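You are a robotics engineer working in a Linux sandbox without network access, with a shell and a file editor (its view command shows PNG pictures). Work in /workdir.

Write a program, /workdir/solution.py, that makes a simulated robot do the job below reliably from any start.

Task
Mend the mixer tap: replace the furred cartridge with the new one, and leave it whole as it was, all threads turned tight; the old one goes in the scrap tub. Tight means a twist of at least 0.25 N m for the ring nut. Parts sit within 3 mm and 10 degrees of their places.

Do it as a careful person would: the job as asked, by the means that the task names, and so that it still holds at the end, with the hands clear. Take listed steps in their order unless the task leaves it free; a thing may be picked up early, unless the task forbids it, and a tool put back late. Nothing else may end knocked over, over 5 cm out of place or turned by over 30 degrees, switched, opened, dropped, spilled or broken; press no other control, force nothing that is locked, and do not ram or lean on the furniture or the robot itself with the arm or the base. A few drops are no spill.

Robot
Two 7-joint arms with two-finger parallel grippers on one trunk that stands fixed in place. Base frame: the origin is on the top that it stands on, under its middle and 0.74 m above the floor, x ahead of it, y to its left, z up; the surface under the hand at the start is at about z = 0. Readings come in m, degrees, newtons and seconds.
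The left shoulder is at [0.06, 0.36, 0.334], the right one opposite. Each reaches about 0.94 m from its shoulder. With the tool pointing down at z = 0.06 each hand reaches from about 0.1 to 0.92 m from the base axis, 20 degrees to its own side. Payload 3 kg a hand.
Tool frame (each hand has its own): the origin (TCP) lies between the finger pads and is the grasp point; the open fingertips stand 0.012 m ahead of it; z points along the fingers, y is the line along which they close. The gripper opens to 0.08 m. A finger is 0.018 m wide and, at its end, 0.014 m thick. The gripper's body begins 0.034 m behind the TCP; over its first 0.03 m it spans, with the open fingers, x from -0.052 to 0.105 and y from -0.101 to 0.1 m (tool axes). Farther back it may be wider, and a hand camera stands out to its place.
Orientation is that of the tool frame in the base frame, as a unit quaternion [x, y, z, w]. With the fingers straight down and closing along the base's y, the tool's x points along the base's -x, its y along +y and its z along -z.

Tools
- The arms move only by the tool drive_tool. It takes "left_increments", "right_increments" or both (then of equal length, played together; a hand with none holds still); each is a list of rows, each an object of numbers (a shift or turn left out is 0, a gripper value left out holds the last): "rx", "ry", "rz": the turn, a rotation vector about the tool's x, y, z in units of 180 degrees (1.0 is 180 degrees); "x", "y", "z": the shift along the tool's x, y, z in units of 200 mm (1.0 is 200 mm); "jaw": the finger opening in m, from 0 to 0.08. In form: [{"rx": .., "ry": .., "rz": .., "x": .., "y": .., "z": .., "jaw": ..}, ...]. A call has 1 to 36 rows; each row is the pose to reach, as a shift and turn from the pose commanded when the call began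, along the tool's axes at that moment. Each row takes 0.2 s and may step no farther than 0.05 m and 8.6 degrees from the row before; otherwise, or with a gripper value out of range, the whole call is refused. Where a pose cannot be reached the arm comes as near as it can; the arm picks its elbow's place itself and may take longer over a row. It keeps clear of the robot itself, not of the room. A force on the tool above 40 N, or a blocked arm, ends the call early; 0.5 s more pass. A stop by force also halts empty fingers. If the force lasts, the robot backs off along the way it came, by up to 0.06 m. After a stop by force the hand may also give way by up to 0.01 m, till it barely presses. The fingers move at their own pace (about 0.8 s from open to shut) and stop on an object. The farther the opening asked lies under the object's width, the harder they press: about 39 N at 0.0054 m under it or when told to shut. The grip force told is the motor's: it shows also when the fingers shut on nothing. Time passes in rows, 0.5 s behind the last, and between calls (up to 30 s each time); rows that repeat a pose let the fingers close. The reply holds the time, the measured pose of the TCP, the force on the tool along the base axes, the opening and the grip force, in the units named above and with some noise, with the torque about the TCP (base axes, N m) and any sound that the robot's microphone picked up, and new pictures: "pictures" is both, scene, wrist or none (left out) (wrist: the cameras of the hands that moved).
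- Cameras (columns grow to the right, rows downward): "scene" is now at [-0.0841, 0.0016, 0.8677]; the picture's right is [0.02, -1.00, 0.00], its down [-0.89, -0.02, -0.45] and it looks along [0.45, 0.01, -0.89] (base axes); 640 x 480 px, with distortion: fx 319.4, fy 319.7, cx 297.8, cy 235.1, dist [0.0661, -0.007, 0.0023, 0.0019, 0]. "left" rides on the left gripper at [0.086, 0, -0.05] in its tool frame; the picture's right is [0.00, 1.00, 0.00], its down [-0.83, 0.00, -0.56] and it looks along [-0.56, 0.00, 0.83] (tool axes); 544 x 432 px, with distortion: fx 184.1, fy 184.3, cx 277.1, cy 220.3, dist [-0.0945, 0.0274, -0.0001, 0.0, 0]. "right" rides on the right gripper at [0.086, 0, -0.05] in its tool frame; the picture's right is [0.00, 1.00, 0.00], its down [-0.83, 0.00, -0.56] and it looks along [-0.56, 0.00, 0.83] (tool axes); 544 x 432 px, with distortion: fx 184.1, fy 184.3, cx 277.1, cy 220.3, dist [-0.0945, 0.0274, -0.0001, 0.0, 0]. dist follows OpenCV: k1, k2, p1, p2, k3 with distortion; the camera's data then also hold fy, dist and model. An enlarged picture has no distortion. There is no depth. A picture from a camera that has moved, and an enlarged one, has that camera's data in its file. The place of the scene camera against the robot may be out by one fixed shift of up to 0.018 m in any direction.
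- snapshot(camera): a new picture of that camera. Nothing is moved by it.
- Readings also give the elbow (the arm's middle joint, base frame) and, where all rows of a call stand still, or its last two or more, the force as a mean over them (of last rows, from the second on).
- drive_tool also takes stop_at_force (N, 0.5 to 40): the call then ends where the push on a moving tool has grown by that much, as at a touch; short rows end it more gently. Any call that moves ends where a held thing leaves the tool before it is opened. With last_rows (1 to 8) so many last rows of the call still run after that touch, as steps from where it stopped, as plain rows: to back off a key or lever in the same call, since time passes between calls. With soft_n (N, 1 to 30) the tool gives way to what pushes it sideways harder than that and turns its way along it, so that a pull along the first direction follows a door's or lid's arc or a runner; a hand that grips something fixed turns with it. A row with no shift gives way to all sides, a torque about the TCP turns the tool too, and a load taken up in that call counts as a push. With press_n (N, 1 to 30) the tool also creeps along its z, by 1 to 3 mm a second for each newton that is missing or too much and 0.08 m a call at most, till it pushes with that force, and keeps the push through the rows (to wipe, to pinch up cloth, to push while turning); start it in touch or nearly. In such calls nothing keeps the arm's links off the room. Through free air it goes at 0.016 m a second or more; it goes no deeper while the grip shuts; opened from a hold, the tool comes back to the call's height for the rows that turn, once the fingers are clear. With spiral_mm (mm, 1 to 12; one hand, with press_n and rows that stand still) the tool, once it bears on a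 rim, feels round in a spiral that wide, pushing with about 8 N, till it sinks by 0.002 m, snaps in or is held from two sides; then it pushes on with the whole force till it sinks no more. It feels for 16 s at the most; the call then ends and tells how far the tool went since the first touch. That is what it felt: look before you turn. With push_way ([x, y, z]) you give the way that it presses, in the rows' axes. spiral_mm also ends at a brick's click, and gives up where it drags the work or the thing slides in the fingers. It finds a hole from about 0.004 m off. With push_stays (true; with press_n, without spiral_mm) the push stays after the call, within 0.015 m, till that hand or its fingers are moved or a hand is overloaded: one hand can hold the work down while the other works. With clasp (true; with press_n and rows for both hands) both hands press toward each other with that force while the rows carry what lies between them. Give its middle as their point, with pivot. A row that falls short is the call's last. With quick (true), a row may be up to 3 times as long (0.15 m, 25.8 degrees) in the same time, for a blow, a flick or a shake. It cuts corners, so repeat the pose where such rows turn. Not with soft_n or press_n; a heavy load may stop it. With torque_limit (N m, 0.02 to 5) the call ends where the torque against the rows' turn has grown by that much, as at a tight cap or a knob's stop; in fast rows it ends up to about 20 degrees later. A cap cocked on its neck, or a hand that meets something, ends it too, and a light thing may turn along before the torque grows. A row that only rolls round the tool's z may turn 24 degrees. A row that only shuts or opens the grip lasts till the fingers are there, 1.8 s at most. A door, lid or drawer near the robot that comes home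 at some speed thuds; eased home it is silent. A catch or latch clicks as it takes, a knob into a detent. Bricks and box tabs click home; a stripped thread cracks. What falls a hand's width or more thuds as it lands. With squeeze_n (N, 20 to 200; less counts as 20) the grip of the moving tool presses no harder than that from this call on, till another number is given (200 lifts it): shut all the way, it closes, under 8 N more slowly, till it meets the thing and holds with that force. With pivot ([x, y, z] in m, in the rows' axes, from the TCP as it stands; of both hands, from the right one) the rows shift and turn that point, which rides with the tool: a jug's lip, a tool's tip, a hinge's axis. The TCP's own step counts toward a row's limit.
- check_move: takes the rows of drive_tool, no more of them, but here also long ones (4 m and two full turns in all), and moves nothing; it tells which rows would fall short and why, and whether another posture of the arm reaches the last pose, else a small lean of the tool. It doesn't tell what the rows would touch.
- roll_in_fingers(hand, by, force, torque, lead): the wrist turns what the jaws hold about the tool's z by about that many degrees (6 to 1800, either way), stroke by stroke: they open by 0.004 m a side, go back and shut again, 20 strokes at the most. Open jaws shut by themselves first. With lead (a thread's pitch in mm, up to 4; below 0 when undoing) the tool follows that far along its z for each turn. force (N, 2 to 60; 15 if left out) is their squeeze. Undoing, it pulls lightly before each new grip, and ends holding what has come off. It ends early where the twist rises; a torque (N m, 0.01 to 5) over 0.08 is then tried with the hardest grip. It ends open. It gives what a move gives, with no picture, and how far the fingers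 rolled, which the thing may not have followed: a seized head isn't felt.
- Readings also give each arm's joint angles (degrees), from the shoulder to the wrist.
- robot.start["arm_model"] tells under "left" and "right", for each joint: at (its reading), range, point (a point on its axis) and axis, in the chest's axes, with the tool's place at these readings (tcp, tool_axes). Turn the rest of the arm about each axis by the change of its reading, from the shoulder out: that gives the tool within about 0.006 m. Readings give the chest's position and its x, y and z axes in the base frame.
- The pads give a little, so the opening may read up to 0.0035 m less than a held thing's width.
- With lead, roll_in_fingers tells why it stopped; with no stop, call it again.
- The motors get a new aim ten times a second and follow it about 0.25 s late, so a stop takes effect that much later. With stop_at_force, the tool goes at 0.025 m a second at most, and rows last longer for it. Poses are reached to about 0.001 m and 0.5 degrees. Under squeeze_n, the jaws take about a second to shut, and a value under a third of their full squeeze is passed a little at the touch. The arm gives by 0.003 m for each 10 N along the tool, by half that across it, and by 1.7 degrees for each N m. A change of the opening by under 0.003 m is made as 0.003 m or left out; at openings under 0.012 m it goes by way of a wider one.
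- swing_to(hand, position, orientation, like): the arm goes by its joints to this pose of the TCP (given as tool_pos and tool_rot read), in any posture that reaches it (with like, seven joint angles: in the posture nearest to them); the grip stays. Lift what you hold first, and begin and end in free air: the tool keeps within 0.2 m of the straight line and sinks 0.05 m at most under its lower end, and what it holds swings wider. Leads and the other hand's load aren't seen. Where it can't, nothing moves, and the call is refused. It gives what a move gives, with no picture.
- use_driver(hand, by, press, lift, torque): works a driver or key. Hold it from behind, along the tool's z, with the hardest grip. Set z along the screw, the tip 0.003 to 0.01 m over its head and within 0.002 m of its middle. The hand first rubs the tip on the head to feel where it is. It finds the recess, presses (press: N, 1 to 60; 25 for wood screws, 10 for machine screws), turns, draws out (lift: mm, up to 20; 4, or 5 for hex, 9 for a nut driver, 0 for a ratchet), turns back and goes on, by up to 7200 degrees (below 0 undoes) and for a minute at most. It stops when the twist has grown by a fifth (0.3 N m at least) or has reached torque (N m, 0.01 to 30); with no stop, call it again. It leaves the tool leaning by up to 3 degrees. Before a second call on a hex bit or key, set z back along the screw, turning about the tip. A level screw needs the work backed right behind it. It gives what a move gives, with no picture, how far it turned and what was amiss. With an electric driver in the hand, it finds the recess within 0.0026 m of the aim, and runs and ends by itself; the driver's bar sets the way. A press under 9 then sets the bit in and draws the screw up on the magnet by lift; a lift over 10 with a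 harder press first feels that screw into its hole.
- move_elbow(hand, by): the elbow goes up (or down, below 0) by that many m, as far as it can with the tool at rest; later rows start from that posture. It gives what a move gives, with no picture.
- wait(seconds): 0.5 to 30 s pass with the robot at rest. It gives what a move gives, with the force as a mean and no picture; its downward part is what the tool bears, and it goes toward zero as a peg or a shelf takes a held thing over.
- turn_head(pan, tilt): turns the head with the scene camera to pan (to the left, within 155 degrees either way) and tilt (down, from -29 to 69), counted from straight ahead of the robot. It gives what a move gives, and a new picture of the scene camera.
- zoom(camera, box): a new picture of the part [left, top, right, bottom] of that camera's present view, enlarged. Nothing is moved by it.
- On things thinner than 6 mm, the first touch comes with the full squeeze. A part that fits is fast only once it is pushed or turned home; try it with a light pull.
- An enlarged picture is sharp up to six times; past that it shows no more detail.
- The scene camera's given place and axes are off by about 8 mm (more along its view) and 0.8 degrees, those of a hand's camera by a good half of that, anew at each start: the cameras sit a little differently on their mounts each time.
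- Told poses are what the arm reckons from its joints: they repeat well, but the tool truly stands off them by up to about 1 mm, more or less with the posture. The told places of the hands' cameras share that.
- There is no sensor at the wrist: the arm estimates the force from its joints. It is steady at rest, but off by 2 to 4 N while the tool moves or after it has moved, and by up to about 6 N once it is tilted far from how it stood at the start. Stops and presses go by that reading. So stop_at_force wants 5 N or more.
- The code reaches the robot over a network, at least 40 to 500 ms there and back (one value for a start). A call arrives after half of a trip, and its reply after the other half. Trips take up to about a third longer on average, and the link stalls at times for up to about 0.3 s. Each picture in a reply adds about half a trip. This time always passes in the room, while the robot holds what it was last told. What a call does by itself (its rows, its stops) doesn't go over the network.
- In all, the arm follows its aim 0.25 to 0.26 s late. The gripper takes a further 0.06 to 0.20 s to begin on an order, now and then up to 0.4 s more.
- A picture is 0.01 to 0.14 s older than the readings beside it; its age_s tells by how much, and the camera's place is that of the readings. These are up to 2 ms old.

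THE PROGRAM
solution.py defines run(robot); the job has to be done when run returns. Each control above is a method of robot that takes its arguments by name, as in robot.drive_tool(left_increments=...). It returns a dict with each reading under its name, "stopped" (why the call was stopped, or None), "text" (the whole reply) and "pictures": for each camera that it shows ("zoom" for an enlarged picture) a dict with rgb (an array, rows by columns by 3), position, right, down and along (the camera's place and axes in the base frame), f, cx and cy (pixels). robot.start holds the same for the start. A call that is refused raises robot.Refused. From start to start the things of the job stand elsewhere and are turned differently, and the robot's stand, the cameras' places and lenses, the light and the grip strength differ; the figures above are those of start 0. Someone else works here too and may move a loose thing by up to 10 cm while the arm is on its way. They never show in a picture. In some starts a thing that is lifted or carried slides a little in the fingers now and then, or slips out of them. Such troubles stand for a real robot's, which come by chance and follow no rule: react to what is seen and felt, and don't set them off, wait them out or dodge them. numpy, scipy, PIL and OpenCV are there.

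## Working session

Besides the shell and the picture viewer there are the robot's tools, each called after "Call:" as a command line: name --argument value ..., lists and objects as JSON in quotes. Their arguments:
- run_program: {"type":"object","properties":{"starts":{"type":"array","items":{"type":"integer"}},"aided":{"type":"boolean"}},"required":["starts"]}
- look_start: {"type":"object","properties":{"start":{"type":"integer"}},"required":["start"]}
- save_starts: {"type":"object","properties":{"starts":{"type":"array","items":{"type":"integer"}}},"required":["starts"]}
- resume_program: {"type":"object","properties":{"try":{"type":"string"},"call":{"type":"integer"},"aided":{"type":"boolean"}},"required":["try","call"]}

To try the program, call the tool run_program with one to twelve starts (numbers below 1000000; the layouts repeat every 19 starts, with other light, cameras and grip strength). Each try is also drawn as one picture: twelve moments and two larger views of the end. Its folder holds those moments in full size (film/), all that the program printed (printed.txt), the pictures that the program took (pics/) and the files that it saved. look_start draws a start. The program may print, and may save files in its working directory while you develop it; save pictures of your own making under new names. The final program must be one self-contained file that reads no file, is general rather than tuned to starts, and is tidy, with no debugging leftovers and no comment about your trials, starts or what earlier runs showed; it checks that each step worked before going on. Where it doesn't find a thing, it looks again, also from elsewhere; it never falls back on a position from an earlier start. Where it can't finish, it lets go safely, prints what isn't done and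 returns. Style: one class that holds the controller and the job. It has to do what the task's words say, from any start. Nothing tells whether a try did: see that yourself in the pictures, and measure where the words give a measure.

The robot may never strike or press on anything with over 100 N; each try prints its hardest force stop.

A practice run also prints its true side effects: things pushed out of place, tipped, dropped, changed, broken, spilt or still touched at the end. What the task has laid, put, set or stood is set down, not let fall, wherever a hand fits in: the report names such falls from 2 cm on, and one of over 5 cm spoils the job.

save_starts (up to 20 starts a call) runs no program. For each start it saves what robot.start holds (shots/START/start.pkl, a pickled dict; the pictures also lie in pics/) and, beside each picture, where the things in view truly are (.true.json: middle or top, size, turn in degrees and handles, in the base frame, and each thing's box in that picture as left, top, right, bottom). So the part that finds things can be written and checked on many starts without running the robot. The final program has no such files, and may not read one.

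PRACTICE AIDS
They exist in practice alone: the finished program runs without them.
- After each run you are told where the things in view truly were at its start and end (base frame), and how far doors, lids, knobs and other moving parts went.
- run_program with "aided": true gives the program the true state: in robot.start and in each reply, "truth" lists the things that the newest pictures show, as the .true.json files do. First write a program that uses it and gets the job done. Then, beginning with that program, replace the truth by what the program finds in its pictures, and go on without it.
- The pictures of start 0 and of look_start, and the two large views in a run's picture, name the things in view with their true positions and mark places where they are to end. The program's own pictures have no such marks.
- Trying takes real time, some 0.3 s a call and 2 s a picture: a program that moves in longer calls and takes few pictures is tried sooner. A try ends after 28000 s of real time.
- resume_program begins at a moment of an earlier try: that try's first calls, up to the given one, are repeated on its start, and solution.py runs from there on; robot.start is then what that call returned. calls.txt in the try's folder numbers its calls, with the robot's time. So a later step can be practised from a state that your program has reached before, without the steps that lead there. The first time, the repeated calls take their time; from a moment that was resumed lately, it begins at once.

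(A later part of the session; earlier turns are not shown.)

```bash
cd /workdir; sed -n 420,820p src/tap.py
```

```text
    for xs, ys, yaws in (coarse, (span(0.021, 0.003), span(0.021, 0.003), span(9, 1.5))):
        centres, yaws = grid(xs, ys, [0]) + place[:3, 3], yaws + yaw_of(place)
        scores = np.array([match(centres, yaw) for yaw in yaws])
        turn, shift = np.unravel_index(scores.argmax(), scores.shape)
        place = frame(centres[shift], yaws[turn])
    return scores.max(), place


def in_sight(picture, name, place, points):
    """Which points of a part, given in its frame, are neither behind a solid of it nor sunk in the tap."""
    eye = within(place, picture['camera'][:3, 3])
    x, y, z = within(picture['tap'], apply(place, points)).T
    clear = (np.hypot(x, y) > 0.0215) | (z > 0.134)
    covered = 0
    for sign, planes in model(name)[0]:
        slope = (eye - points) @ planes[:, :3].T + 1e-12
        cross = -(points @ planes[:, :3].T + planes[:, 3] + sign * 0.00003) / slope
        covered += sign * (np.where(slope > 0, cross, 1).min(1) - np.where(slope < 0, cross, 0).max(1).clip(0)).clip(0)
    return clear & (covered <= 0)


def contours(picture, name, place):
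    """The edge points that a part would show, their pixels and their normals in the picture."""
    eye = within(place, picture['camera'][:3, 3])
    points, ways, one, other = model(name)[1].transpose(1, 0, 2)
    facing = [((eye - points) * normal).sum(1) > 0 for normal in (one, other)]
    shown = (facing[0] != facing[1]) | (facing[0] & ((one * other).sum(1) < 0.93))
    shown[shown] = in_sight(picture, name, place, points[shown])
    pixels = project(picture, apply(place, points[shown]))
    along = project(picture, apply(place, points[shown] + 0.0002 * ways[shown])) - pixels
    normals = along[:, ::-1] * [1, -1] / (np.linalg.norm(along, axis=1, keepdims=True) + 1e-9)
    return apply(place, points[shown]), pixels, normals


def edginess(picture, blur, pixels, normals):
    """1 where the picture, blurred by so many pixels, has an edge with that normal; -1 where it has one across it."""
    blur = max(0.9, round(blur, 1))
    if blur not in picture:
        light = cv2.GaussianBlur(np.log(picture['rgb'].astype(np.float32) + 20), (0, 0), blur)
        light += 1.5 * (light - light.mean(2, keepdims=True))
        dx, dy = (cv2.Sobel(light, -1, *order, scale=blur / 8) for order in ((1, 0), (0, 1)))
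        xx, xy, yy = (dx * dx).sum(2), (dx * dy).sum(2), (dy * dy).sum(2)
        strongest = cv2.dilate(xx + yy, np.ones((2 * int(1.5 * blur) + 1,) * 2, np.uint8))
        picture[blur] = np.dstack([xx - yy, 2 * xy]) / (strongest + 0.025 ** 2)[..., None]
    x, y = normals.T
    return (sample(picture[blur], pixels) * np.c_[x * x - y * y, 2 * x * y]).sum(-1)


def tone_fit(picture, name, place, shifts=np.zeros((1, 3))):
    """How well the picture has a part's main tone and all its tones at a place, for each shift of it."""
    fits = {}
    for tone, points in model(name)[2]:
        points = apply(place, points[in_sight(picture, name, place, points)][:30])
        seen = sample(tones(picture)[tone], project(picture, points + shifts[:, None]))
        fits.setdefault(tone, []).append((seen.sum(1) + 1.5) / (len(points) + 3))
    means = [np.mean(fit, 0) for fit in fits.values()]
    return means[0], np.mean(means, 0)


def edge_fit(picture, name, place):
    """The edge points that a part would show, their pixels, and how well the picture has an edge at each."""
    scale = scale_at(picture, place)
    points, pixels, normals = contours(picture, name, place)
    offsets = span(1, 1 / 3)[:, None, None] * max(0.0004 * scale, 1)
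    edges = edginess(picture, 0.0002 * scale, pixels + offsets * normals, normals).max(0).clip(0)
    if name == 'old cartridge':  # its fur drowns its edges, but marks its outline
        one, other = (sample(tones(picture)['furred'], pixels + side * scale * normals) for side in (-0.003, 0.003))
        edges += 0.35 * abs(one - other)
    return points, pixels, edges


def mark_edges(picture, name, place):
    """How well the picture has an edge at each point of a small mark: a cartridge's lug, or the mouth in a part's foot."""
    points, _, edges = edge_fit(picture, name, place)
    x, y, z = within(place, points).T
    return edges[x < -0.0178 if PARTS[name] is CARTRIDGE else (z < 0.0001) & (np.hypot(x, y) < 0.46 * PARTS[name]['width'])]


def quality(pictures, name, place):
    """How well the pictures show a part at a place, from 0 to about 1."""
    scores = []
    for picture in pictures:
        _, pixels, edges = edge_fit(picture, name, place)
        framed = ((pixels > 0) & (pixels < picture['rgb'].shape[1::-1])).all(1).sum()
        main, overall = np.ravel(tone_fit(picture, name, place))
        toned = 0.6 * (1 + min(overall, 0.9)) * min(0.3 + 2 * main, 1)
        scores.append(edges.sum() / max(framed, 0.6 * len(pixels), 1) * toned)
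    return np.mean(scores)


def refine(pictures, name, place, freedoms):
    """Draws a part's edges onto those of the pictures along the freedoms (rows of shift and turn): score, place."""
    offsets = span(1, 1 / 12)
    stiffness = np.diag(np.where(freedoms[:, 3:].any(1), 0.004, 0.1) ** 2)
    for reach in (0.003, 0.002, 0.0012, 0.0007, 0.0007):
        centre, rows = centre_of(name, place), []
        for picture in pictures:
            scale = scale_at(picture, place)
            points, pixels, normals = contours(picture, name, place)
            profile = edginess(picture, 0.0002 * scale, pixels + offsets[:, None, None] * normals * reach * scale, normals)
            profile *= np.exp(-offsets ** 2 / 2)[:, None]
            moved = np.array([project(picture, points + 1e-5 * (way[:3] + np.cross(way[3:], points - centre)))
                              for way in freedoms])
            slopes = ((moved - pixels) * normals).sum(-1) / (1e-5 * scale)
            rows.append(np.r_[[offsets[profile.argmax(0)] * reach, profile.max(0).clip(0) ** 2], slopes])
        rows = np.hstack(rows)
        found, trust, slopes, step = rows[0], rows[1], rows[2:], np.zeros(len(freedoms))
        for _ in range(6):
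            weight = trust / (1 + ((found - step @ slopes) / (0.35 * reach)) ** 2)
            step = np.linalg.solve(slopes * weight @ slopes.T + stiffness, slopes * weight @ found)
        shift, turn = np.split(step @ freedoms, 2)
        if not PARTS[name]['period']:
            turn -= place[:3, 2] * (turn @ place[:3, 2])
        place = frame(shift) @ turned(name, place, np.degrees(turn))
    return quality(pictures, name, place), place


def search(pictures, name, places, shifts, freedoms, count=4):
    """The best score and place among the places, each tried at all the shifts."""
    found = []
    for place in places:
        scores = 0
        for picture in pictures:
            points, _, normals = contours(picture, name, place)
            some = slice(None, None, len(points) // 90 + 1)
            pixels = project(picture, points[some] + shifts[:, None])
            edges = edginess(picture, 0.0012 * scale_at(picture, places[0]), pixels, normals[some])
            scores += edges.sum(1) / max(pixels.shape[1], 1) + 0.4 * tone_fit(picture, name, place, shifts)[1]
        for _ in range(3):
            best = scores.argmax()
            found.append((scores[best], frame(shifts[best]) @ place))
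            scores[np.linalg.norm(shifts - shifts[best], axis=1) < 0.005] = -9
    found.sort(key=lambda fit: -fit[0])
    return best_of(refine(pictures, name, place, freedoms) for _, place in found[:count])


def best_of(fits, favourite=None):
    """The fit with the best score; a favourite yields only to a clearly better one."""
    best = max(fits, key=lambda fit: fit[0])
    return favourite if favourite and favourite[0] > best[0] - 0.04 else best


def by_mark(pictures, name, fit):
    """The fit, turned to where the part's small mark shows, if it has one."""
    score, place = fit
    if name in ('nut', 'ring', 'adapter'):
        ends = [place, place @ frame((0, 0, PARTS[name]['height']), pitch=180)]
        return score, max(ends, key=lambda end: sum((mark_edges(picture, name, end) - 0.36).sum() for picture in pictures))
    if PARTS[name] is CARTRIDGE:
        freedoms = np.r_[LEVEL, [np.r_[0, 0, 0, place[:3, 2]]]]
        fits = [refine(pictures, name, place @ frame(yaw=spin), freedoms) for spin in range(0, 360, 15)]
        return max(fits, key=lambda fit: fit[0] + 0.3 * np.r_[mark_edges(pictures[0], name, fit[1]), 0, 0, 0].mean())
    return fit


def identify(pictures, name, point, reach):
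    """The score and place of a part that rests on the top at about a point, in the attitude that explains most edges."""
    def evidence(fit):
        return (fit[0] - 0.27) * sum(len(contours(picture, name, fit[1])[0]) for picture in pictures)

    shifts = grid(*[span(reach, min(reach / 9, 0.003))] * 2, [0])
    fits = [search(pictures, name, places, shifts, LEVEL, 12) for places in rests(name, point)]
    return by_mark(pictures, name, max(fits, key=evidence))


def propped(pictures, name, point):
    """The score and place of a part at about a point of the top, where it rests or leans on something."""
    at_rest = identify(pictures, name, point, 0.018)
    fit = best_of([refine(pictures, name, at_rest[1], FREE)], at_rest)
    if at_rest[0] < SURE:
        places = [lowered(name, turned(name, frame(), turn), point) for turn in tilts(8)]
        fit = best_of([search(pictures, name, places, grid(span(0.024, 0.003), span(0.024, 0.003), [0]), FREE, 16)], fit)
        shifts = grid(span(0.009, 0.003), span(0.009, 0.003), span(0.016, 0.004) + 0.012)
        for _ in range(2):
            places = [turned(name, fit[1], turn) for turn in grid(span(45, 9), span(45, 9), [0])]
            places += [fit[1] @ frame(yaw=spin) for spin in range(0, PARTS[name]['period'], 6)]
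            fit = best_of([search(pictures, name, places, shifts, FREE, 8)], fit)
        at_rest = identify(pictures, name, np.r_[centre_of(name, fit[1])[:2], point[2]], 0.009)
    alike = fit[1][:3, 2] @ at_rest[1][:3, 2] > 0.99 and np.linalg.norm((fit[1] - at_rest[1])[:3, 3]) < 0.005
    if at_rest[0] > fit[0] - (0.15 if alike else 0.04):
        return max(fit[0], at_rest[0]), at_rest[1]
    return by_mark(pictures, name, fit)


def tumbled(pictures, name, point):
    """The score and place of a part whose centre is near a point, whichever way its axis stands."""
    places = [turned(name, frame(point - [0, 0, PARTS[name]['height'] / 2]), turn) for turn in tilts(12)]
    return by_mark(pictures, name, search(pictures, name, places, grid(*[span(0.028, 0.004)] * 3), FREE, 16))


# ---------------------------------------------------------------- the job

class TapMender:
    """Strips the tap, swaps the cartridge and builds the tap up again. A step that fails raises RuntimeError."""

    def __init__(self, robot):
        self.robot = robot
        self.now = dict(robot.start)
        self.aim = self.at = None       # the commanded tool frame and pose
        self.mount = MOUNT              # the hand camera in the tool frame
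        self.lens = self.table = None   # a plain picture of the hand camera, and the table's colour in it
        self.bare = np.zeros(CELLS.shape[:2], bool)
        self.where = {}                 # places of the things that stand somewhere
        self.lost = {}                  # last known points of the parts that are not where they were
        self.on_tap = ['old cartridge'] + COVERS
        self.held = self.grasp = self.grasp_seen = None
        self.held_width = 0.0
        self.shunned = []               # points at which the held part was taken, or could not be set down
        self.tried = []                 # grasp poses that have failed
        self.way_back = []              # poses that lead back from where the arm was last stopped
        self.snapped = False
        self.resync()

    # ---- readings and motion

    def ask(self, control, **arguments):
        try:
            reply = getattr(self.robot, control)(**arguments)
        except self.robot.Refused as refusal:
            raise RuntimeError(f'{control} was refused: {refusal}') from refusal
        self.now.update({key: value for key, value in reply.items() if key.startswith(('right_', 'left_'))})
        self.snapped |= 'snap' in reply['text'].partition('heard:')[2]
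        return reply

    def tool(self, hand='right'):
        return nudge(self.now[hand + '_tool_pos'], Rotation.from_quat(self.now[hand + '_tool_rot']).as_rotvec())

    def resync(self):
        self.aim = self.tool()
        self.at = pose_of(self.aim, bearing(self.aim[:3, 3]) + 14 - self.now['right_joint angles'][6])

    def drive(self, *goals, step=0.03, turn=8.0, rest=0, jaw=None, **how):
        """Moves through the goals; tells whether a stop that was asked for ended the move."""
        poses = between(self.at, goals, step, turn)
        poses += poses[-1:] * rest
        while poses:
            count = 1
            while count < min(36, len(poses)) and abs(poses[count][3] - self.at[3]) < 165:
                count += 1
            start, batch, poses = self.at, poses[:count], poses[count:]
            reply = self.ask('drive_tool', right_increments=increments(self.aim, batch, jaw), **how)
            short = 'out of reach' in reply['text']
            if "on the row's line" in reply['text']:
                self.at = np.r_[batch[-1][:2], self.tool()[2, 3], batch[-1][3:]]
                self.aim = tool_frame(self.at)
            elif reply['stopped'] or short:
                self.resync()
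            else:
                self.at, self.aim = batch[-1], tool_frame(batch[-1])
            self.feel_hold(reply)
            if short or (reply['stopped'] and not how):
                passed = apart(np.array(batch), self.at, 0.004).argmin()
                self.way_back = [start, *batch][passed::-1][:4]
                raise RuntimeError('the arm was stopped on its way: ' + (reply['stopped'] or 'out of reach'))
            if reply['stopped']:
                return True
        return False

    def feel_hold(self, reply):
        name = self.held
        if name and ('left the tool' in reply['text'] or self.now['right_gripper_width'] < 0.6 * self.held_width):
            self.held, self.lost[name] = None, self.tool()[:3, 3]
            self.ask('wait', seconds=2)
            self.resync()
            raise RuntimeError(f'the {name} slipped out of the fingers')

    def jaws(self, opening, rest=0):
        """Moves the fingers, once more if a stop has halted them; returns their opening."""
        for _ in range(2):
            if not self.ask('drive_tool', right_increments=[{'jaw': float(opening)}] * (1 + rest))['stopped']:
                break
            self.resync()
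        return self.now['right_gripper_width']

    def settle(self):
        """Takes out what the tool still stands off its commanded place."""
        goal = self.at
        for _ in range(3):
            error = self.tool()[:3, 3] - goal[:3]
            if np.linalg.norm(error[:2]) < 0.0004 and abs(error[2]) < 0.001:
                break
            self.aim[:3, 3] += 0.7 * error
            self.drive(goal, rest=1)

    def raise_elbow(self):
        """Brings the elbow back over the line from shoulder to hand, from which turning the hand swings it."""
        if abs(within(frame([*SHOULDER, 0], bearing(self.at)), self.now['right_elbow'])[1]) > 0.07:
            goal = self.at
            reply = self.ask('move_elbow', hand='right', by=0.2)
            self.resync()
            self.feel_hold(reply)
            self.drive(goal)

    def unwind(self):
        """Swings the arm to its plain posture, high over the tap, once its upper joints have wound up."""
        if 'wall' not in self.where or abs(self.now['right_joint angles'][2]) < 45:
            return
        tap = self.where['tap']
        with suppress(RuntimeError):  # the job can also be done in the wound posture
            self.travel(np.r_[tap[:2, 3], 0.36, yaw_of(tap), 0], None if self.held else 0.08)
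            like = self.now['right_joint angles'] * np.array([0, 0, 0, 1, 0, 1, 1]) + np.r_[bearing(self.at), np.zeros(6)]
            self.ask('swing_to', hand='right', position=self.now['right_tool_pos'], orientation=self.now['right_tool_rot'],
                     like=like.tolist())
        self.resync()

    def follow(self, way, jaw=None):
        self.drive(*way[:-1], jaw=jaw)
        self.raise_elbow()
        self.drive(way[-1], rest=1)

    def descend(self, pose, near, force, step):
        """Goes straight down toward a pose till the tool bears; tells whether it got as near as asked."""
        for _ in range(6):
            before = self.tool()[2, 3]
            self.drive(raised(pose, -0.003), step=step, stop_at_force=force)
            if self.tool()[2, 3] - pose[2] < near:
                return True
            if before - self.tool()[2, 3] < 0.0007:
                break
        return False

    def reaches(self, goals):
        poses = between(self.at, goals, 1.0, 60)
        poses = poses[::-(len(poses) // 36 + 1)][::-1]
        return 'every row is in reach' in self.ask('check_move', right_increments=increments(self.aim, poses))['text']

    def park_left(self):
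        start = self.tool('left')
        here = np.r_[start[:3, 3], yaw_of(start), 0]
        goal = np.array([0.36, 0.86, max(here[2], 0.48), 60, 0])
        poses = between(here, [np.r_[here[:2], goal[2], here[3:]], goal], 0.04, 8)
        self.ask('drive_tool', left_increments=increments(start, poses))

    # ---- keeping clear

    def boxes(self, skip=()):
        boxes = []
        for name, place in self.where.items():
            if name not in skip:
                boxes += [(place, box) for box in FIXTURES[name]] if name in FIXTURES else [box_round(name, place)]
        return boxes

    def spacing(self, points, skip=()):
        """How far the points lie beside and over each thing's boxes (below 0: within)."""
        beside, over = [np.ones(points.shape[:-1])], [np.ones(points.shape[:-1])]
        for place, (x0, x1, y0, y1, _, top) in self.boxes(skip):
            x, y, z = np.moveaxis(within(place, points), -1, 0)
            x, y = np.maximum(x0 - x, x - x1), np.maximum(y0 - y, y - y1)
            beside.append(np.hypot(x.clip(0), y.clip(0)) + np.maximum(x, y).clip(None, 0))
            over.append(z - top)
        return np.array(beside), np.array(over)

    def hand_points(self, pose, jaw, laden=False):
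        fingers = [(x, side * (jaw / 2 + out), z) for x in (-0.009, 0, 0.009) for side in (-1, 1)
                   for out, z in ((0, 0.012), (0.007, 0.012), (0.014, 0.012), (0.02, -0.005), (0.027, -0.02))]
        fingers += [(x, y, 0.012) for x in (-0.009, 0.009) for y in np.linspace(-jaw / 2, jaw / 2, 13)]
        load = apply(self.grasp, outline(self.held)) if laden and self.held else np.zeros((0, 3))
        hand = tool_frame(pose)
        wrist = frame(apply(hand, (0, 0, -0.15)), bearing(pose))
        return np.r_[apply(hand, np.r_[fingers, BODY, load]), apply(wrist, FOREARM)]

    def gap(self, pose, jaw, skip=(), shifts=np.zeros(3)):
        """The least distance of the hand from the things, for each shift of it."""
        beside, over = self.spacing(self.hand_points(pose, jaw) + shifts[..., None, :], skip)
        return (np.hypot(beside.clip(0), over.clip(0)) + np.maximum(beside, over).clip(None, 0)).min((0, -1))

    def route(self, goal, then=()):
        """A way to the goal that passes over all things, or None. A load is carried as low as they allow."""
        for via in ([], [np.r_[0.38, -0.08, self.at[2:4], 0], np.r_[0.38, -0.08, goal[2:4], 0]]):
            way = np.array([self.at, *between(self.at, [*via, goal], 0.03, 8)])
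            jaw = self.now['right_gripper_width'] if self.held else 0.08
            points = np.array([self.hand_points(pose, jaw, laden=True) for pose in way])
            beside, over = self.spacing(points, ['wall'])
            ahead = points[..., 0].max(1)
            if ahead.max() > max(ahead[0], self.where['wall'][0, 3] - 0.02):
                continue
            lift = np.where(beside < 0.02, 0.012 - over, -1).max((0, 2))
            lift = np.maximum(lift, (0.045 if self.held else 0.09) - points[..., 2].min(1))
            heights = ndimage.maximum_filter1d(way[:, 2] + (lift if self.held else lift.clip(0)), 3)
            way[:, 2] = np.minimum(np.maximum.accumulate(heights), np.maximum.accumulate(heights[::-1])[::-1])
            if way[:, 2].max() < 0.55 and self.reaches([*way, goal, *then]):
                return [*way, goal]
        return None

    def travel(self, goal, jaw=None):
        way = self.route(goal)
        if way is None:
            raise RuntimeError(f'there is no free way to {np.round(goal[:3], 3)}')
        self.follow(way, jaw)

    def support(self, points):
        """The height of the level top under the points: the tap's block, the tub's floor or the table."""
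        on_block = (abs(within(self.where['tap'], points)[..., :2]) < (0.05, 0.065)).all(-1)
        in_tub = (abs(within(self.where['tub'], points)[..., :2]) < 0.058).all(-1)
        return np.where(on_block, 0.035, np.where(in_tub, 0.004, 0.0))

    def table_top(self):
        """Each cell's distance from the edge of the table, as far as that has been seen."""
        patches, count = ndimage.label(ndimage.binary_opening(self.bare, iterations=2))
        top = np.zeros(self.bare.shape, np.uint8)
        if count:
```

```bash
cd /workdir; sed -n 820,1250p src/tap.py
```

```text
        if count:
            largest = patches == np.bincount(patches.ravel())[1:].argmax() + 1
            cv2.fillConvexPoly(top, cv2.convexHull(cv2.findNonZero(largest.astype(np.uint8))), 1)
        return ndimage.distance_transform_edt(top) * CELL

    def on_table(self, point):
        return ndimage.map_coordinates(self.table_top(), (point - CELLS[0, 0])[:2, None] / CELL, order=0)[0] > 0.03

    def place_wall(self):
        """Takes the wall to stand right behind the leaflet, or behind the farthest table top that has been seen."""
        seen = CELLS[self.table_top() > 0][:, 0]
        self.where['wall'] = frame((seen.max(initial=self.where['leaflet'][0, 3] + 0.1), 0, 0))

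    # ---- seeing

    def picture(self, shot):
        return dict(as_picture(shot, self.tool() @ self.mount), table=self.table, tool=self.tool(), tap=self.where['tap'])

    def wide(self):
        self.lens = self.ask('snapshot', camera='right')['pictures']['right']
        if self.table is None:
            self.table = table_colour(self.picture(self.lens))
        return self.picture(self.lens)

    def close(self, point, half):
        """An enlarged picture of what lies within half of a point."""
        whole = self.picture(self.lens)
        size = np.array(whole['rgb'].shape[1::-1])
        reach = np.minimum(max(half * scale_at(whole, frame(point)), 36) * size / size[1], size / 2)
        middle = np.clip(project(whole, point), reach, size - reach)
        box = [int(edge) for edge in (*(middle - reach), *(middle + reach))]
        return self.picture(self.ask('zoom', camera='right', box=box)['pictures']['zoom'])

    def close_up(self, name, place, margin=0.015):
        centre = centre_of(name, place)
        return self.close(centre, min(np.linalg.norm(apply(place, outline(name)) - centre, axis=1).max(), 0.05) + margin)

    def look_from(self, poses):
        """Brings the empty hand to the first of the poses that is free; tells whether there was one."""
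        for pose in poses:
            way = at_ease(pose) and self.gap(pose, 0.08) > 0.025 and self.route(pose)
            if way:
                self.follow(way, 0.08)
                return True
        return False

    def overhead(self, point, height, leans=(0, 15, 30)):
        """Poses that bring the camera over a point, at a height or a little more."""
        yaws = sorted(bearing(point) + np.arange(-60, 181, 30), key=lambda yaw: abs(yaw - self.at[3]))
        poses = [np.r_[point[:2], height + rise, yaw, lean] for rise, lean, yaw in grid((0, 0.05, 0.1), leans, yaws)]
        return [np.r_[apply(tool_frame(pose), -self.mount[:3, 3]), pose[3:]] for pose in poses]

    def look_down(self, point, height, leans=(0, 15, 30)):
        return self.look_from(self.overhead(point, height, leans))

    def look_aslant(self, point, *poses):
        """Brings the camera to one side of any of the poses, with a point in view; tells whether it could."""
        sides = [(-0.09, 0, 0), (0, 0.09, 0), (0, -0.09, 0), (-0.05, 0.05, 0), (-0.05, -0.05, 0)]
        shifted = (pose + np.r_[apply(frame(yaw=pose[3]), side), 0, 0] for pose, side in product(poses, sides))
        return self.look_from(pose for pose in shifted
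                              if self.in_view(as_picture(self.lens, tool_frame(pose) @ self.mount), point[None])[0])

    def in_view(self, picture, points):
        """Which points the picture shows, with no known thing, nor the hand, in front of them."""
        eye, (width, height) = picture['camera'][:3, 3], picture['rgb'].shape[1::-1]
        pixels = project(picture, points)
        shown = ((pixels > 8) & (pixels < (width - 8, 0.59 * height))).all(-1)
        shown &= np.linalg.norm(points - eye, axis=-1) < 0.6
        load = [box_round(self.held, self.tool() @ self.grasp)] if self.held else []
        for place, box in self.boxes(['wall']) + load:
            start, end = within(place, points[shown]), within(place, eye)
            sides = np.reshape(box, (3, 2)).T + [(-0.008, -0.008, -0.008), (0.008, 0.008, 0.002)]
            cross = (sides[:, None] - start) / (end - start + 1e-12)
            shown[shown] = cross.min(0).max(1).clip(0) > cross.max(0).min(1).clip(None, 1)
        return shown

    def watch(self):
        """Looks round from where the hand is: notes the bare table, and the loose things that have been moved."""
        picture = self.wide()
        score, tub = spot(picture, 'tub', self.where['tub'][:3, 3], (0.12, 0.12))
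        if score > 0.8:
            self.where['tub'] = tub
        for name in [name for name in PARTS if name in self.where and name not in self.on_tap]:
            points = apply(self.where[name], model(name)[2][0][1])
            if sample(tones(picture)['bare'], project(picture, points)).mean() > 0.75:
                self.lose(name)
        shown = self.in_view(picture, CELLS)
        self.bare[shown] = sample(tones(picture)['bare'], project(picture, CELLS[shown])) > 0.5
        self.place_wall()
        return picture

    def lose(self, name):
        self.lost[name] = centre_of(name, self.where.pop(name))
        if name in self.on_tap:
            self.on_tap.remove(name)

    def suspects(self, picture, name):
        """The points of a picture at which something unknown lies, the likeliest for the part first."""
        tops = self.support(CELLS)
        points = CELLS + (tops[..., None] + 0.008) * [0, 0, 1]
        seen = {tone: sample(fit, project(picture, points)) for tone, fit in tones(picture).items()}
        odd = 1 - np.select([tops > 0.02, tops > 0], [seen['wood'], seen['grey']], seen['bare'])
        clear_of_robot = (range_from((0, 0)) > 0.09) & (range_from(SHOULDER) > 0.13) & (range_from(LEFT_SHOULDER) > 0.13)
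        odd *= self.in_view(picture, points) & clear_of_robot & (self.table_top() > 0.01)
        size = PARTS[name]['width'] / 3 / CELL
        odd = ndimage.gaussian_filter(odd * (0.15 + seen[SHAPES[name][0][0]]), size)
        peaks = (odd == ndimage.maximum_filter(odd, 9)) & (odd > 0.06)
        points = points[peaks] - [0, 0, 0.008]
        likely = odd[peaks] / (1 + (np.linalg.norm(points[:, :2] - self.lost[name][:2], axis=1) / 0.25) ** 2)
        return points[np.argsort(-likely)[:4]]

    def possible(self, name, place):
        """Whether a part can be at a place: it is not sunk in the table or the tap's body, nor a drawing on the leaflet."""
        centre = centre_of(name, place)
        x, y, z = within(self.where['tap'], np.r_[apply(place, outline(name)), [centre]]).T
        back, across, _ = within(self.where['leaflet'], centre)
        return z.min() > -0.005 and (np.hypot(x, y)[z < 0.09] > 0.019).all() and (back < -0.094 or abs(across) > 0.21)

    def accept(self, name, fit, least):
        """Notes a lost part's place if the fit is good enough; tells whether it is."""
        if fit[0] > least and self.possible(name, fit[1]):
            self.where[name] = fit[1]
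            del self.lost[name]
        return name in self.where

    def inspect(self, name, point, expected=None):
        """Looks closely at a point and notes the part's place if it lies there; returns the pictures that show it."""
        middle, half = point + [0, 0, 0.012], 0.1 if name == 'handle' else PARTS[name]['height'] / 2 + 0.04
        poses = self.overhead(point, point[2] + PARTS[name]['height'] + 0.13)
        if not self.look_from(poses) and not self.look_aslant(middle, *poses):
            return []
        pictures = [self.close(middle, half)]
        fit = (0, None) if expected is None else by_mark(pictures, name, refine(pictures, name, expected, LEVEL))
        if self.accept(name, fit, SURE):
            return pictures
        if identify(pictures, name, point, 0.018)[0] > FAINT:
            if self.look_aslant(middle, self.at):
                pictures.append(self.close(middle, half))
            if self.accept(name, propped(pictures, name, point), GOOD):
                return pictures
        return pictures if self.accept(name, fit, FAIR) else []

    def find(self, name):
        """Finds a loose part: where it was, from one outlook after the other, or caught on the tap."""
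        if name in self.where:
            place = self.where[name]
            self.lose(name)
            pictures = self.inspect(name, self.under(name, place), place)
            if pictures:
                return pictures
        last = within(self.where['tap'], self.lost[name])
        if last[2] > 0.1 and np.hypot(*last[:2]) < 0.05 and self.find_on_tap(name):
            return []
        for regions in self.hiding_places(name):
            for place in self.sift(name, regions, FAINT):
                pictures = self.inspect(name, self.under(name, place))
                if pictures:
                    return pictures
        for point in apply(self.where['tap'], [(0, 0, 0.16), (0, -0.05, 0.055), (0, 0.05, 0.055)]):
            if self.look_down(point, 0.3):
                pictures = [self.close(point, 0.07)]
                if self.look_aslant(point + [0, 0, 0.03], self.at):
                    pictures.append(self.close(point, 0.07))
                if self.accept(name, tumbled(pictures, name, point), 0.6):
                    return pictures
        raise RuntimeError(f'the {name} is nowhere to be seen')

    def find_lost(self):
        """Finds all parts that have been dropped or moved, so that the hand can keep clear of them."""
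        while self.lost and not self.held:
            self.find(next(iter(self.lost)))

    def hiding_places(self, name):
        """Goes from one outlook to the next, and last to the tub; yields the regions in view where the part may be."""
        last = self.lost[name][:2]
        outlooks = sorted(OUTLOOKS, key=lambda outlook: np.linalg.norm(outlook - last))
        for outlook, height in [(last, 0.33)] + [(outlook, 0.4) for outlook in outlooks]:
            if self.look_down(outlook, height, (20, 30, 0)):
                yield [(point, 0.06 if name == 'handle' else 0.03) for point in self.suspects(self.watch(), name)]
        floor = self.where['tub'][:3, 3] + [0, 0, 0.004]
        if self.look_down(floor, 0.22):
            yield [(floor, 0.048)]

    def sift(self, name, regions, least):
        """Enlarges each region (point, reach); returns the places at which the part may lie, best first."""
        fits = []
        for point, reach in regions:
            picture = self.close(point + [0, 0, 0.01], reach + PARTS[name]['height'] / 2 + 0.02)
            score, place = identify([picture], name, point, reach)
            if score > least and self.possible(name, place):
                fits.append((score, place))
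                if score > SURE:
                    break
        return [place for _, place in sorted(fits, key=lambda fit: -fit[0])]

    def under(self, name, place):
        """The point on which a part at a place rests: on a level top, or up on the tap."""
        centre, lowest = centre_of(name, place), apply(place, outline(name))[:, 2].min()
        return np.r_[centre[:2], lowest if lowest > 0.08 else self.support(centre)]

    def find_on_tap(self, name):
        """Looks at the tap from two sides and notes the part's place if it rests there, seated or not."""
        seat, pictures = self.seat(name), []
        height = max(PARTS[name]['seat'] + PARTS[name]['height'], 0.174) + 0.05
        for yaw in sorted((0, 90), key=lambda yaw: abs(yaw - self.at[3])):
            self.travel(np.r_[seat[:2, 3], height, yaw_of(seat) + yaw, 0], 0.08)
            pictures.append(self.close_up(name, seat, 0.025))
        fit = refine(pictures, name, seat, UPRIGHT)
        places = [seat @ frame(yaw=yaw) for yaw in range(0, PARTS[name]['period'] or 1, 10)]
        shifts = grid(span(0.009, 0.003), span(0.009, 0.003), np.arange(0, 0.05, 0.003))
        if self.accept(name, best_of([search(pictures, name, places, shifts, FREE, 8)], fit), GOOD):
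            self.on_tap.append(name)
        return name in self.on_tap

    def look(self, name, earlier=()):
        """Measures a part anew from where the hand is; tells whether it lies about where it was."""
        place = self.where[name]
        pictures = [self.close_up(name, place)]
        shifts = grid(span(0.009, 0.003), span(0.009, 0.003), [0])
        score, seen = best_of([search(pictures, name, [place], shifts, LEVEL, 3)], refine(pictures, name, place, LEVEL))
        if earlier and score > FAINT:
            joint = refine([*pictures, *earlier], name, seen, UPRIGHT)
            score, seen = joint if joint[0] > min(score, GOOD) else (score, seen)
        if score > FAIR:
            self.where[name] = seen
        else:
            self.lose(name)
        return score > FAIR

    def see_grasp(self, reach):
        """The score and place in the tool frame of the held part, sought within reach of where it was last seen."""
        name, tool = self.held, self.tool()
        place = tool @ self.grasp_seen
        pictures = [self.close_up(name, place)]
        x, y, z = tool[:3, :3].T
        freedoms = [(*x, 0, 0, 0), (*y, 0, 0, 0), (*z, 0, 0, 0), (0, 0, 0, *y)]
        spins = [0]
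        if PARTS[name]['period'] == 360:
            freedoms, spins = freedoms + [(0, 0, 0, *place[:3, 2])], span(1600 * reach, 10)
        places = [turned(name, place, pitch * y) @ frame(yaw=spin) for pitch in span(2000 * reach, 8) for spin in spins]
        shifts = grid(span(reach, 0.003), span(reach, 0.003)) @ [x, z]
        freedoms = np.array(freedoms)
        score, place = best_of([search(pictures, name, places, shifts, freedoms)], refine(pictures, name, place, freedoms))
        return score, np.linalg.inv(tool) @ place

    def check_grasp(self):
        """Follows the held part if it has slid in the fingers; returns by how far, or None if it does not show."""
        score, seen = self.see_grasp(0.012)
        if score < FAIR:
            return None
        camera = dict(camera=self.mount, focal=0.1, middle=0, dist=None)
        before, after = (project(camera, apply(grasp, outline(self.held))) for grasp in (self.grasp_seen, seen))
        slid = np.linalg.norm(after - before, axis=1).mean()
        if slid < 0.0005:
            return 0
        centre = centre_of(self.held, seen)
        sight, across = centre - self.mount[:3, 3], centre[0] - centre_of(self.held, self.grasp_seen)[0]
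        if abs(across) < 0.004:  # one picture tells depth poorly, and things slide along the fingers
            seen = frame(-sight * across / sight[0]) @ seen
        self.grasp, self.grasp_seen = seen @ np.linalg.inv(self.grasp_seen) @ self.grasp, seen
        return slid

    # ---- taking and setting down

    def seat(self, name):
        return self.where['tap'] @ frame((0, 0, PARTS[name]['seat']))

    def opening(self, name):
        return min(0.08, PARTS[name]['width'] + 0.024)

    def hover(self, name, place, pose):
        """The pose over a grasp at which the fingers are clear of the part."""
        top = apply(place, outline(name))[:, 2].max()
        return raised(pose, max(top - pose[2], 0) + 0.04)

    def grasp_pose(self, name, place, turn, lean, shift):
        """The pose for taking a part, turned and shifted from across its axis, the fingertips just over its lowest point."""
        tilt = tilt_of(place)
        yaw = np.degrees(np.arctan2(place[1, 2], place[0, 2])) if 8 < tilt < 172 else yaw_of(place)
        by_ends = abs(np.sin(np.radians(tilt)) * np.sin(np.radians(turn))) > 0.72
        level = PARTS[name]['height'] / 2 if by_ends else PARTS[name]['grip' if tilt < 40 else 'waist']
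        hand = tool_frame([*apply(frame(apply(place, (0, 0, level)), yaw + turn), (shift, 0, 0)), yaw + turn, lean])
        lowest = apply(place, outline(name))[:, 2].min()
        return raised(pose_of(hand), max(0, lowest + 0.001 - apply(hand, FINGERTIPS)[:, 2].min()))

    def grasps(self, name, ignored=()):
        """The ways to take a part, as (cost, opening, turn, lean, shift), the best first."""
        place, options = self.where[name], []
        tilt = tilt_of(place)
        turns = range(-180, 180, 90 if name == 'adapter' and not 8 < tilt < 172 else 15)
        if name == 'handle' and tilt > 172:
            turns = [90, -90]
        skip = [*ignored, *(self.on_tap + ['tap'] if name in self.on_tap else [name])]
        leans = (0, 15, 30, 45) if tilt <= 8 else (-30, -15, 0, 15, 30, 45)
        for turn, lean, shift in grid(turns, leans, [0] if name in self.on_tap else span(0.006, 0.006)):
            pose = self.grasp_pose(name, place, turn, lean, shift)
            if not at_ease(pose):
                continue
            grasp = np.linalg.inv(tool_frame(pose)) @ place
            x, y, z = apply(grasp, model(name)[1][:, 0]).T
            breadth = 2 * abs(y[(abs(x) < 0.011) & (z < 0.0125)]).max(initial=0)
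            askew = abs(wrap(np.degrees(np.arccos(np.clip(grasp[1, 2], -1, 1))), 90))
            failed = sum(0.1 * (abs(pose[4] - other[4]) < 1) + (apart(pose, other, 0.001) < 0.012) for other in self.tried)
            squared, width = squeezed(name, grasp)
            cost = abs(turn) / 3 * (tilt <= 8) + 2 * abs(lean) + 2e4 * abs(shift) + askew ** 2 / 2 + 500 * failed
            cost += 5000 * max(0, breadth - width - 0.004) + landings(name, squared)[0, 3]
            for opening, extra in ((min(breadth + 0.024, 0.08), 0), (breadth + 0.008, 40)) if breadth < 0.072 else ():
                gap = self.gap(pose, opening, skip)
                if gap > 0:
                    extra += 2000 * max(0, 0.025 - gap) + 1e5 * max(0, 0.006 - gap)
                    options.append((cost + extra, opening, turn, lean, shift))
        return sorted(options)

    def grasp_cost(self, name, ignored=()):
        return min(self.grasps(name, ignored), default=[np.inf])[0]

    def neighbours(self, name):
        """The loose parts near a part that are easy to take, the nearest first."""
        ranges = {other: np.linalg.norm(centre_of(other, place) - centre_of(name, self.where[name]))
                  for other, place in self.where.items() if other in PARTS and other not in [name, *self.on_tap]}
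        return [other for other in sorted(ranges, key=ranges.get) if ranges[other] < 0.17 and self.grasp_cost(other) < 400]

    def in_the_way(self, name):
        """The neighbours that bar a much better grasp of a part."""
        cost = self.grasp_cost(name)
        return [other for other in self.neighbours(name) if self.grasp_cost(name, [other]) + 350 < cost] if cost > 400 else []

    def touches(self, name):
        """The best ways to put a fingertip on a part, as (cost, pose, opening)."""
        points, options = crest(name, self.where[name]), []
        off_centre = np.linalg.norm((points - points[0])[:, :2], axis=1)
        for yaw, lean, side in grid(range(0, 360, 15), (-25, -12, 0, 15, 30, 45, 55), (-1, 0, 1)):
            tip = apply(tool_frame([0, 0, 0, yaw, lean]), (-0.009 * np.sign(lean), 0.047 * side, 0.012))
            pose, opening = pose_of(tool_frame([*points[0] - tip, yaw, lean])), 0.08 * abs(side)
            if at_ease(pose) and apply(tool_frame(pose), HEELS)[:, 2].min() > 0.004:
                gaps = self.gap(pose, opening, [name], points - points[0])
                costs = abs(lean) / 3000 + opening / 8 + off_centre - 3 * gaps.clip(None, 0.015)
                best = costs.argmin()
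                if gaps[best] > -0.001:
                    options.append((costs[best], pose + np.r_[points[best] - points[0], 0, 0], opening))
        return sorted(options, key=lambda option: option[0])[:40]

    def drags(self, name):
        """The ways to draw a part toward free room with a fingertip, as (cost, pose, shift, opening), the best first."""
        points, touches, options = apply(self.where[name], outline(name)), self.touches(name), []
        for heading, length in grid(range(0, 360, 15), (0.015, 0.03, 0.06, 0.09)):
            way = apply(frame(yaw=heading), grid(np.linspace(0, length, 7), [0], [0]))
            beside, over = self.spacing(points + way[:, None], [name])
            room = np.maximum(beside, over + 0.002).min((0, 2))
            frees = room.min() > min(room[0], 0.002) - 0.002 and room[-1] > room[0] + 0.008
            for cost, pose, opening in touches if frees and self.on_table(points[0] + way[-1]) else ():
                gaps = self.gap(pose, opening, [name], way[::2])
                if gaps.min() > min(gaps[0], 0.003) - 0.001 and at_ease(pose + np.r_[way[-1], 0, 0]):
                    options.append((cost + length / 4 - room[-1] - min(gaps[-1], 0.03), pose, way[-1], opening))
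        return sorted(options, key=lambda option: option[0])

    def drag(self, name):
        """Draws a part out of a corner with a fingertip; tells whether there was a way to."""
        for _, pose, shift, opening in self.drags(name)[:60:3]:
            way = self.route(raised(pose, 0.04), [pose, pose + np.r_[shift, 0, 0]])
            if way:
                self.follow(way, opening)
                self.settle()
                self.drive(raised(pose, -0.006), step=0.002, stop_at_force=7)
                self.lose(name)
                self.lost[name] += shift
                self.drive(raised(self.at, -0.002), rest=1)
                self.drive(self.at + np.r_[shift, 0, 0], step=0.004, stop_at_force=15)
                self.resync()
                self.drive(raised(self.at, 0.04), step=0.01)
                return True
        return False

    def plan_grasp(self, name, options, serves):
        """The best option in reach, with the way to it, or None; if there is one, a grasp that serves the next step."""
        place = self.where[name]
        for choosy in (True, False):
            for cost, opening, *manner in options:
                pose = self.grasp_pose(name, place, *manner)
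                grasp = np.linalg.inv(tool_frame(pose)) @ place
                if not choosy or cost < options[0][0] + 300 and serves(name, grasp) is not None:
                    way = self.route(self.hover(name, place, pose), [pose])
                    if way:
                        self.tried.append(pose)
                        return opening, manner, way
        return None

    def get_at(self, name, serves):
        """Finds a part and returns its pictures and a grasp; where it lies too tight, moves it or what is in the way."""
        for _ in range(4):
            pictures = [] if name in self.on_tap else self.find(name)
            others = self.in_the_way(name)
            if not others:
                options = self.grasps(name)
                plan = self.plan_grasp(name, [option for option in options if option[0] < 900], serves)
                if plan is None and name not in self.on_tap and self.drag(name):
                    continue
                plan = plan or self.plan_grasp(name, options, serves)
                if plan:
                    return pictures, plan
                others = self.neighbours(name)
            if not others:
                break
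            self.pick(others[0])
            self.park()
            self.find_lost()
        raise RuntimeError(f'the fingers cannot get at the {name}')

    def pick(self, name, serves=lambda name, grasp: True):
        """Takes a part and lifts it clear, off the tap as well."""
        pictures, (opening, manner, way) = self.get_at(name, serves)
        self.follow(way, opening)
        if not self.look(name, pictures):
            raise RuntimeError(f'the {name} is no longer where it was')
        place = self.where[name]
        if name in self.on_tap and np.linalg.norm(within(self.seat(name), place[:3, 3])) < 0.002:
            place = self.seat(name)
        pose = self.grasp_pose(name, place, *manner)
        self.drive(np.r_[pose[:2], self.at[2], pose[3:]])
        self.settle()
        if self.drive(pose, step=0.005, stop_at_force=10) and not self.descend(raised(pose, 0.003), -0.002, 10, 0.002):
            raise RuntimeError(f'the fingers met something over the {name}')
        self.settle()
        self.held_width = self.jaws(0, 1)
        grasp, width = squeezed(name, np.linalg.inv(self.tool()) @ place)
        if abs(self.held_width - width) > 0.003:
            raise RuntimeError(f'the fingers did not close on the {name}')
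        if name == 'nut' and name in self.on_tap:
            self.unscrew()
        self.held, self.grasp, self.grasp_seen, self.shunned, self.tried = name, grasp, grasp, [pose[:2]], []
        del self.where[name]
```

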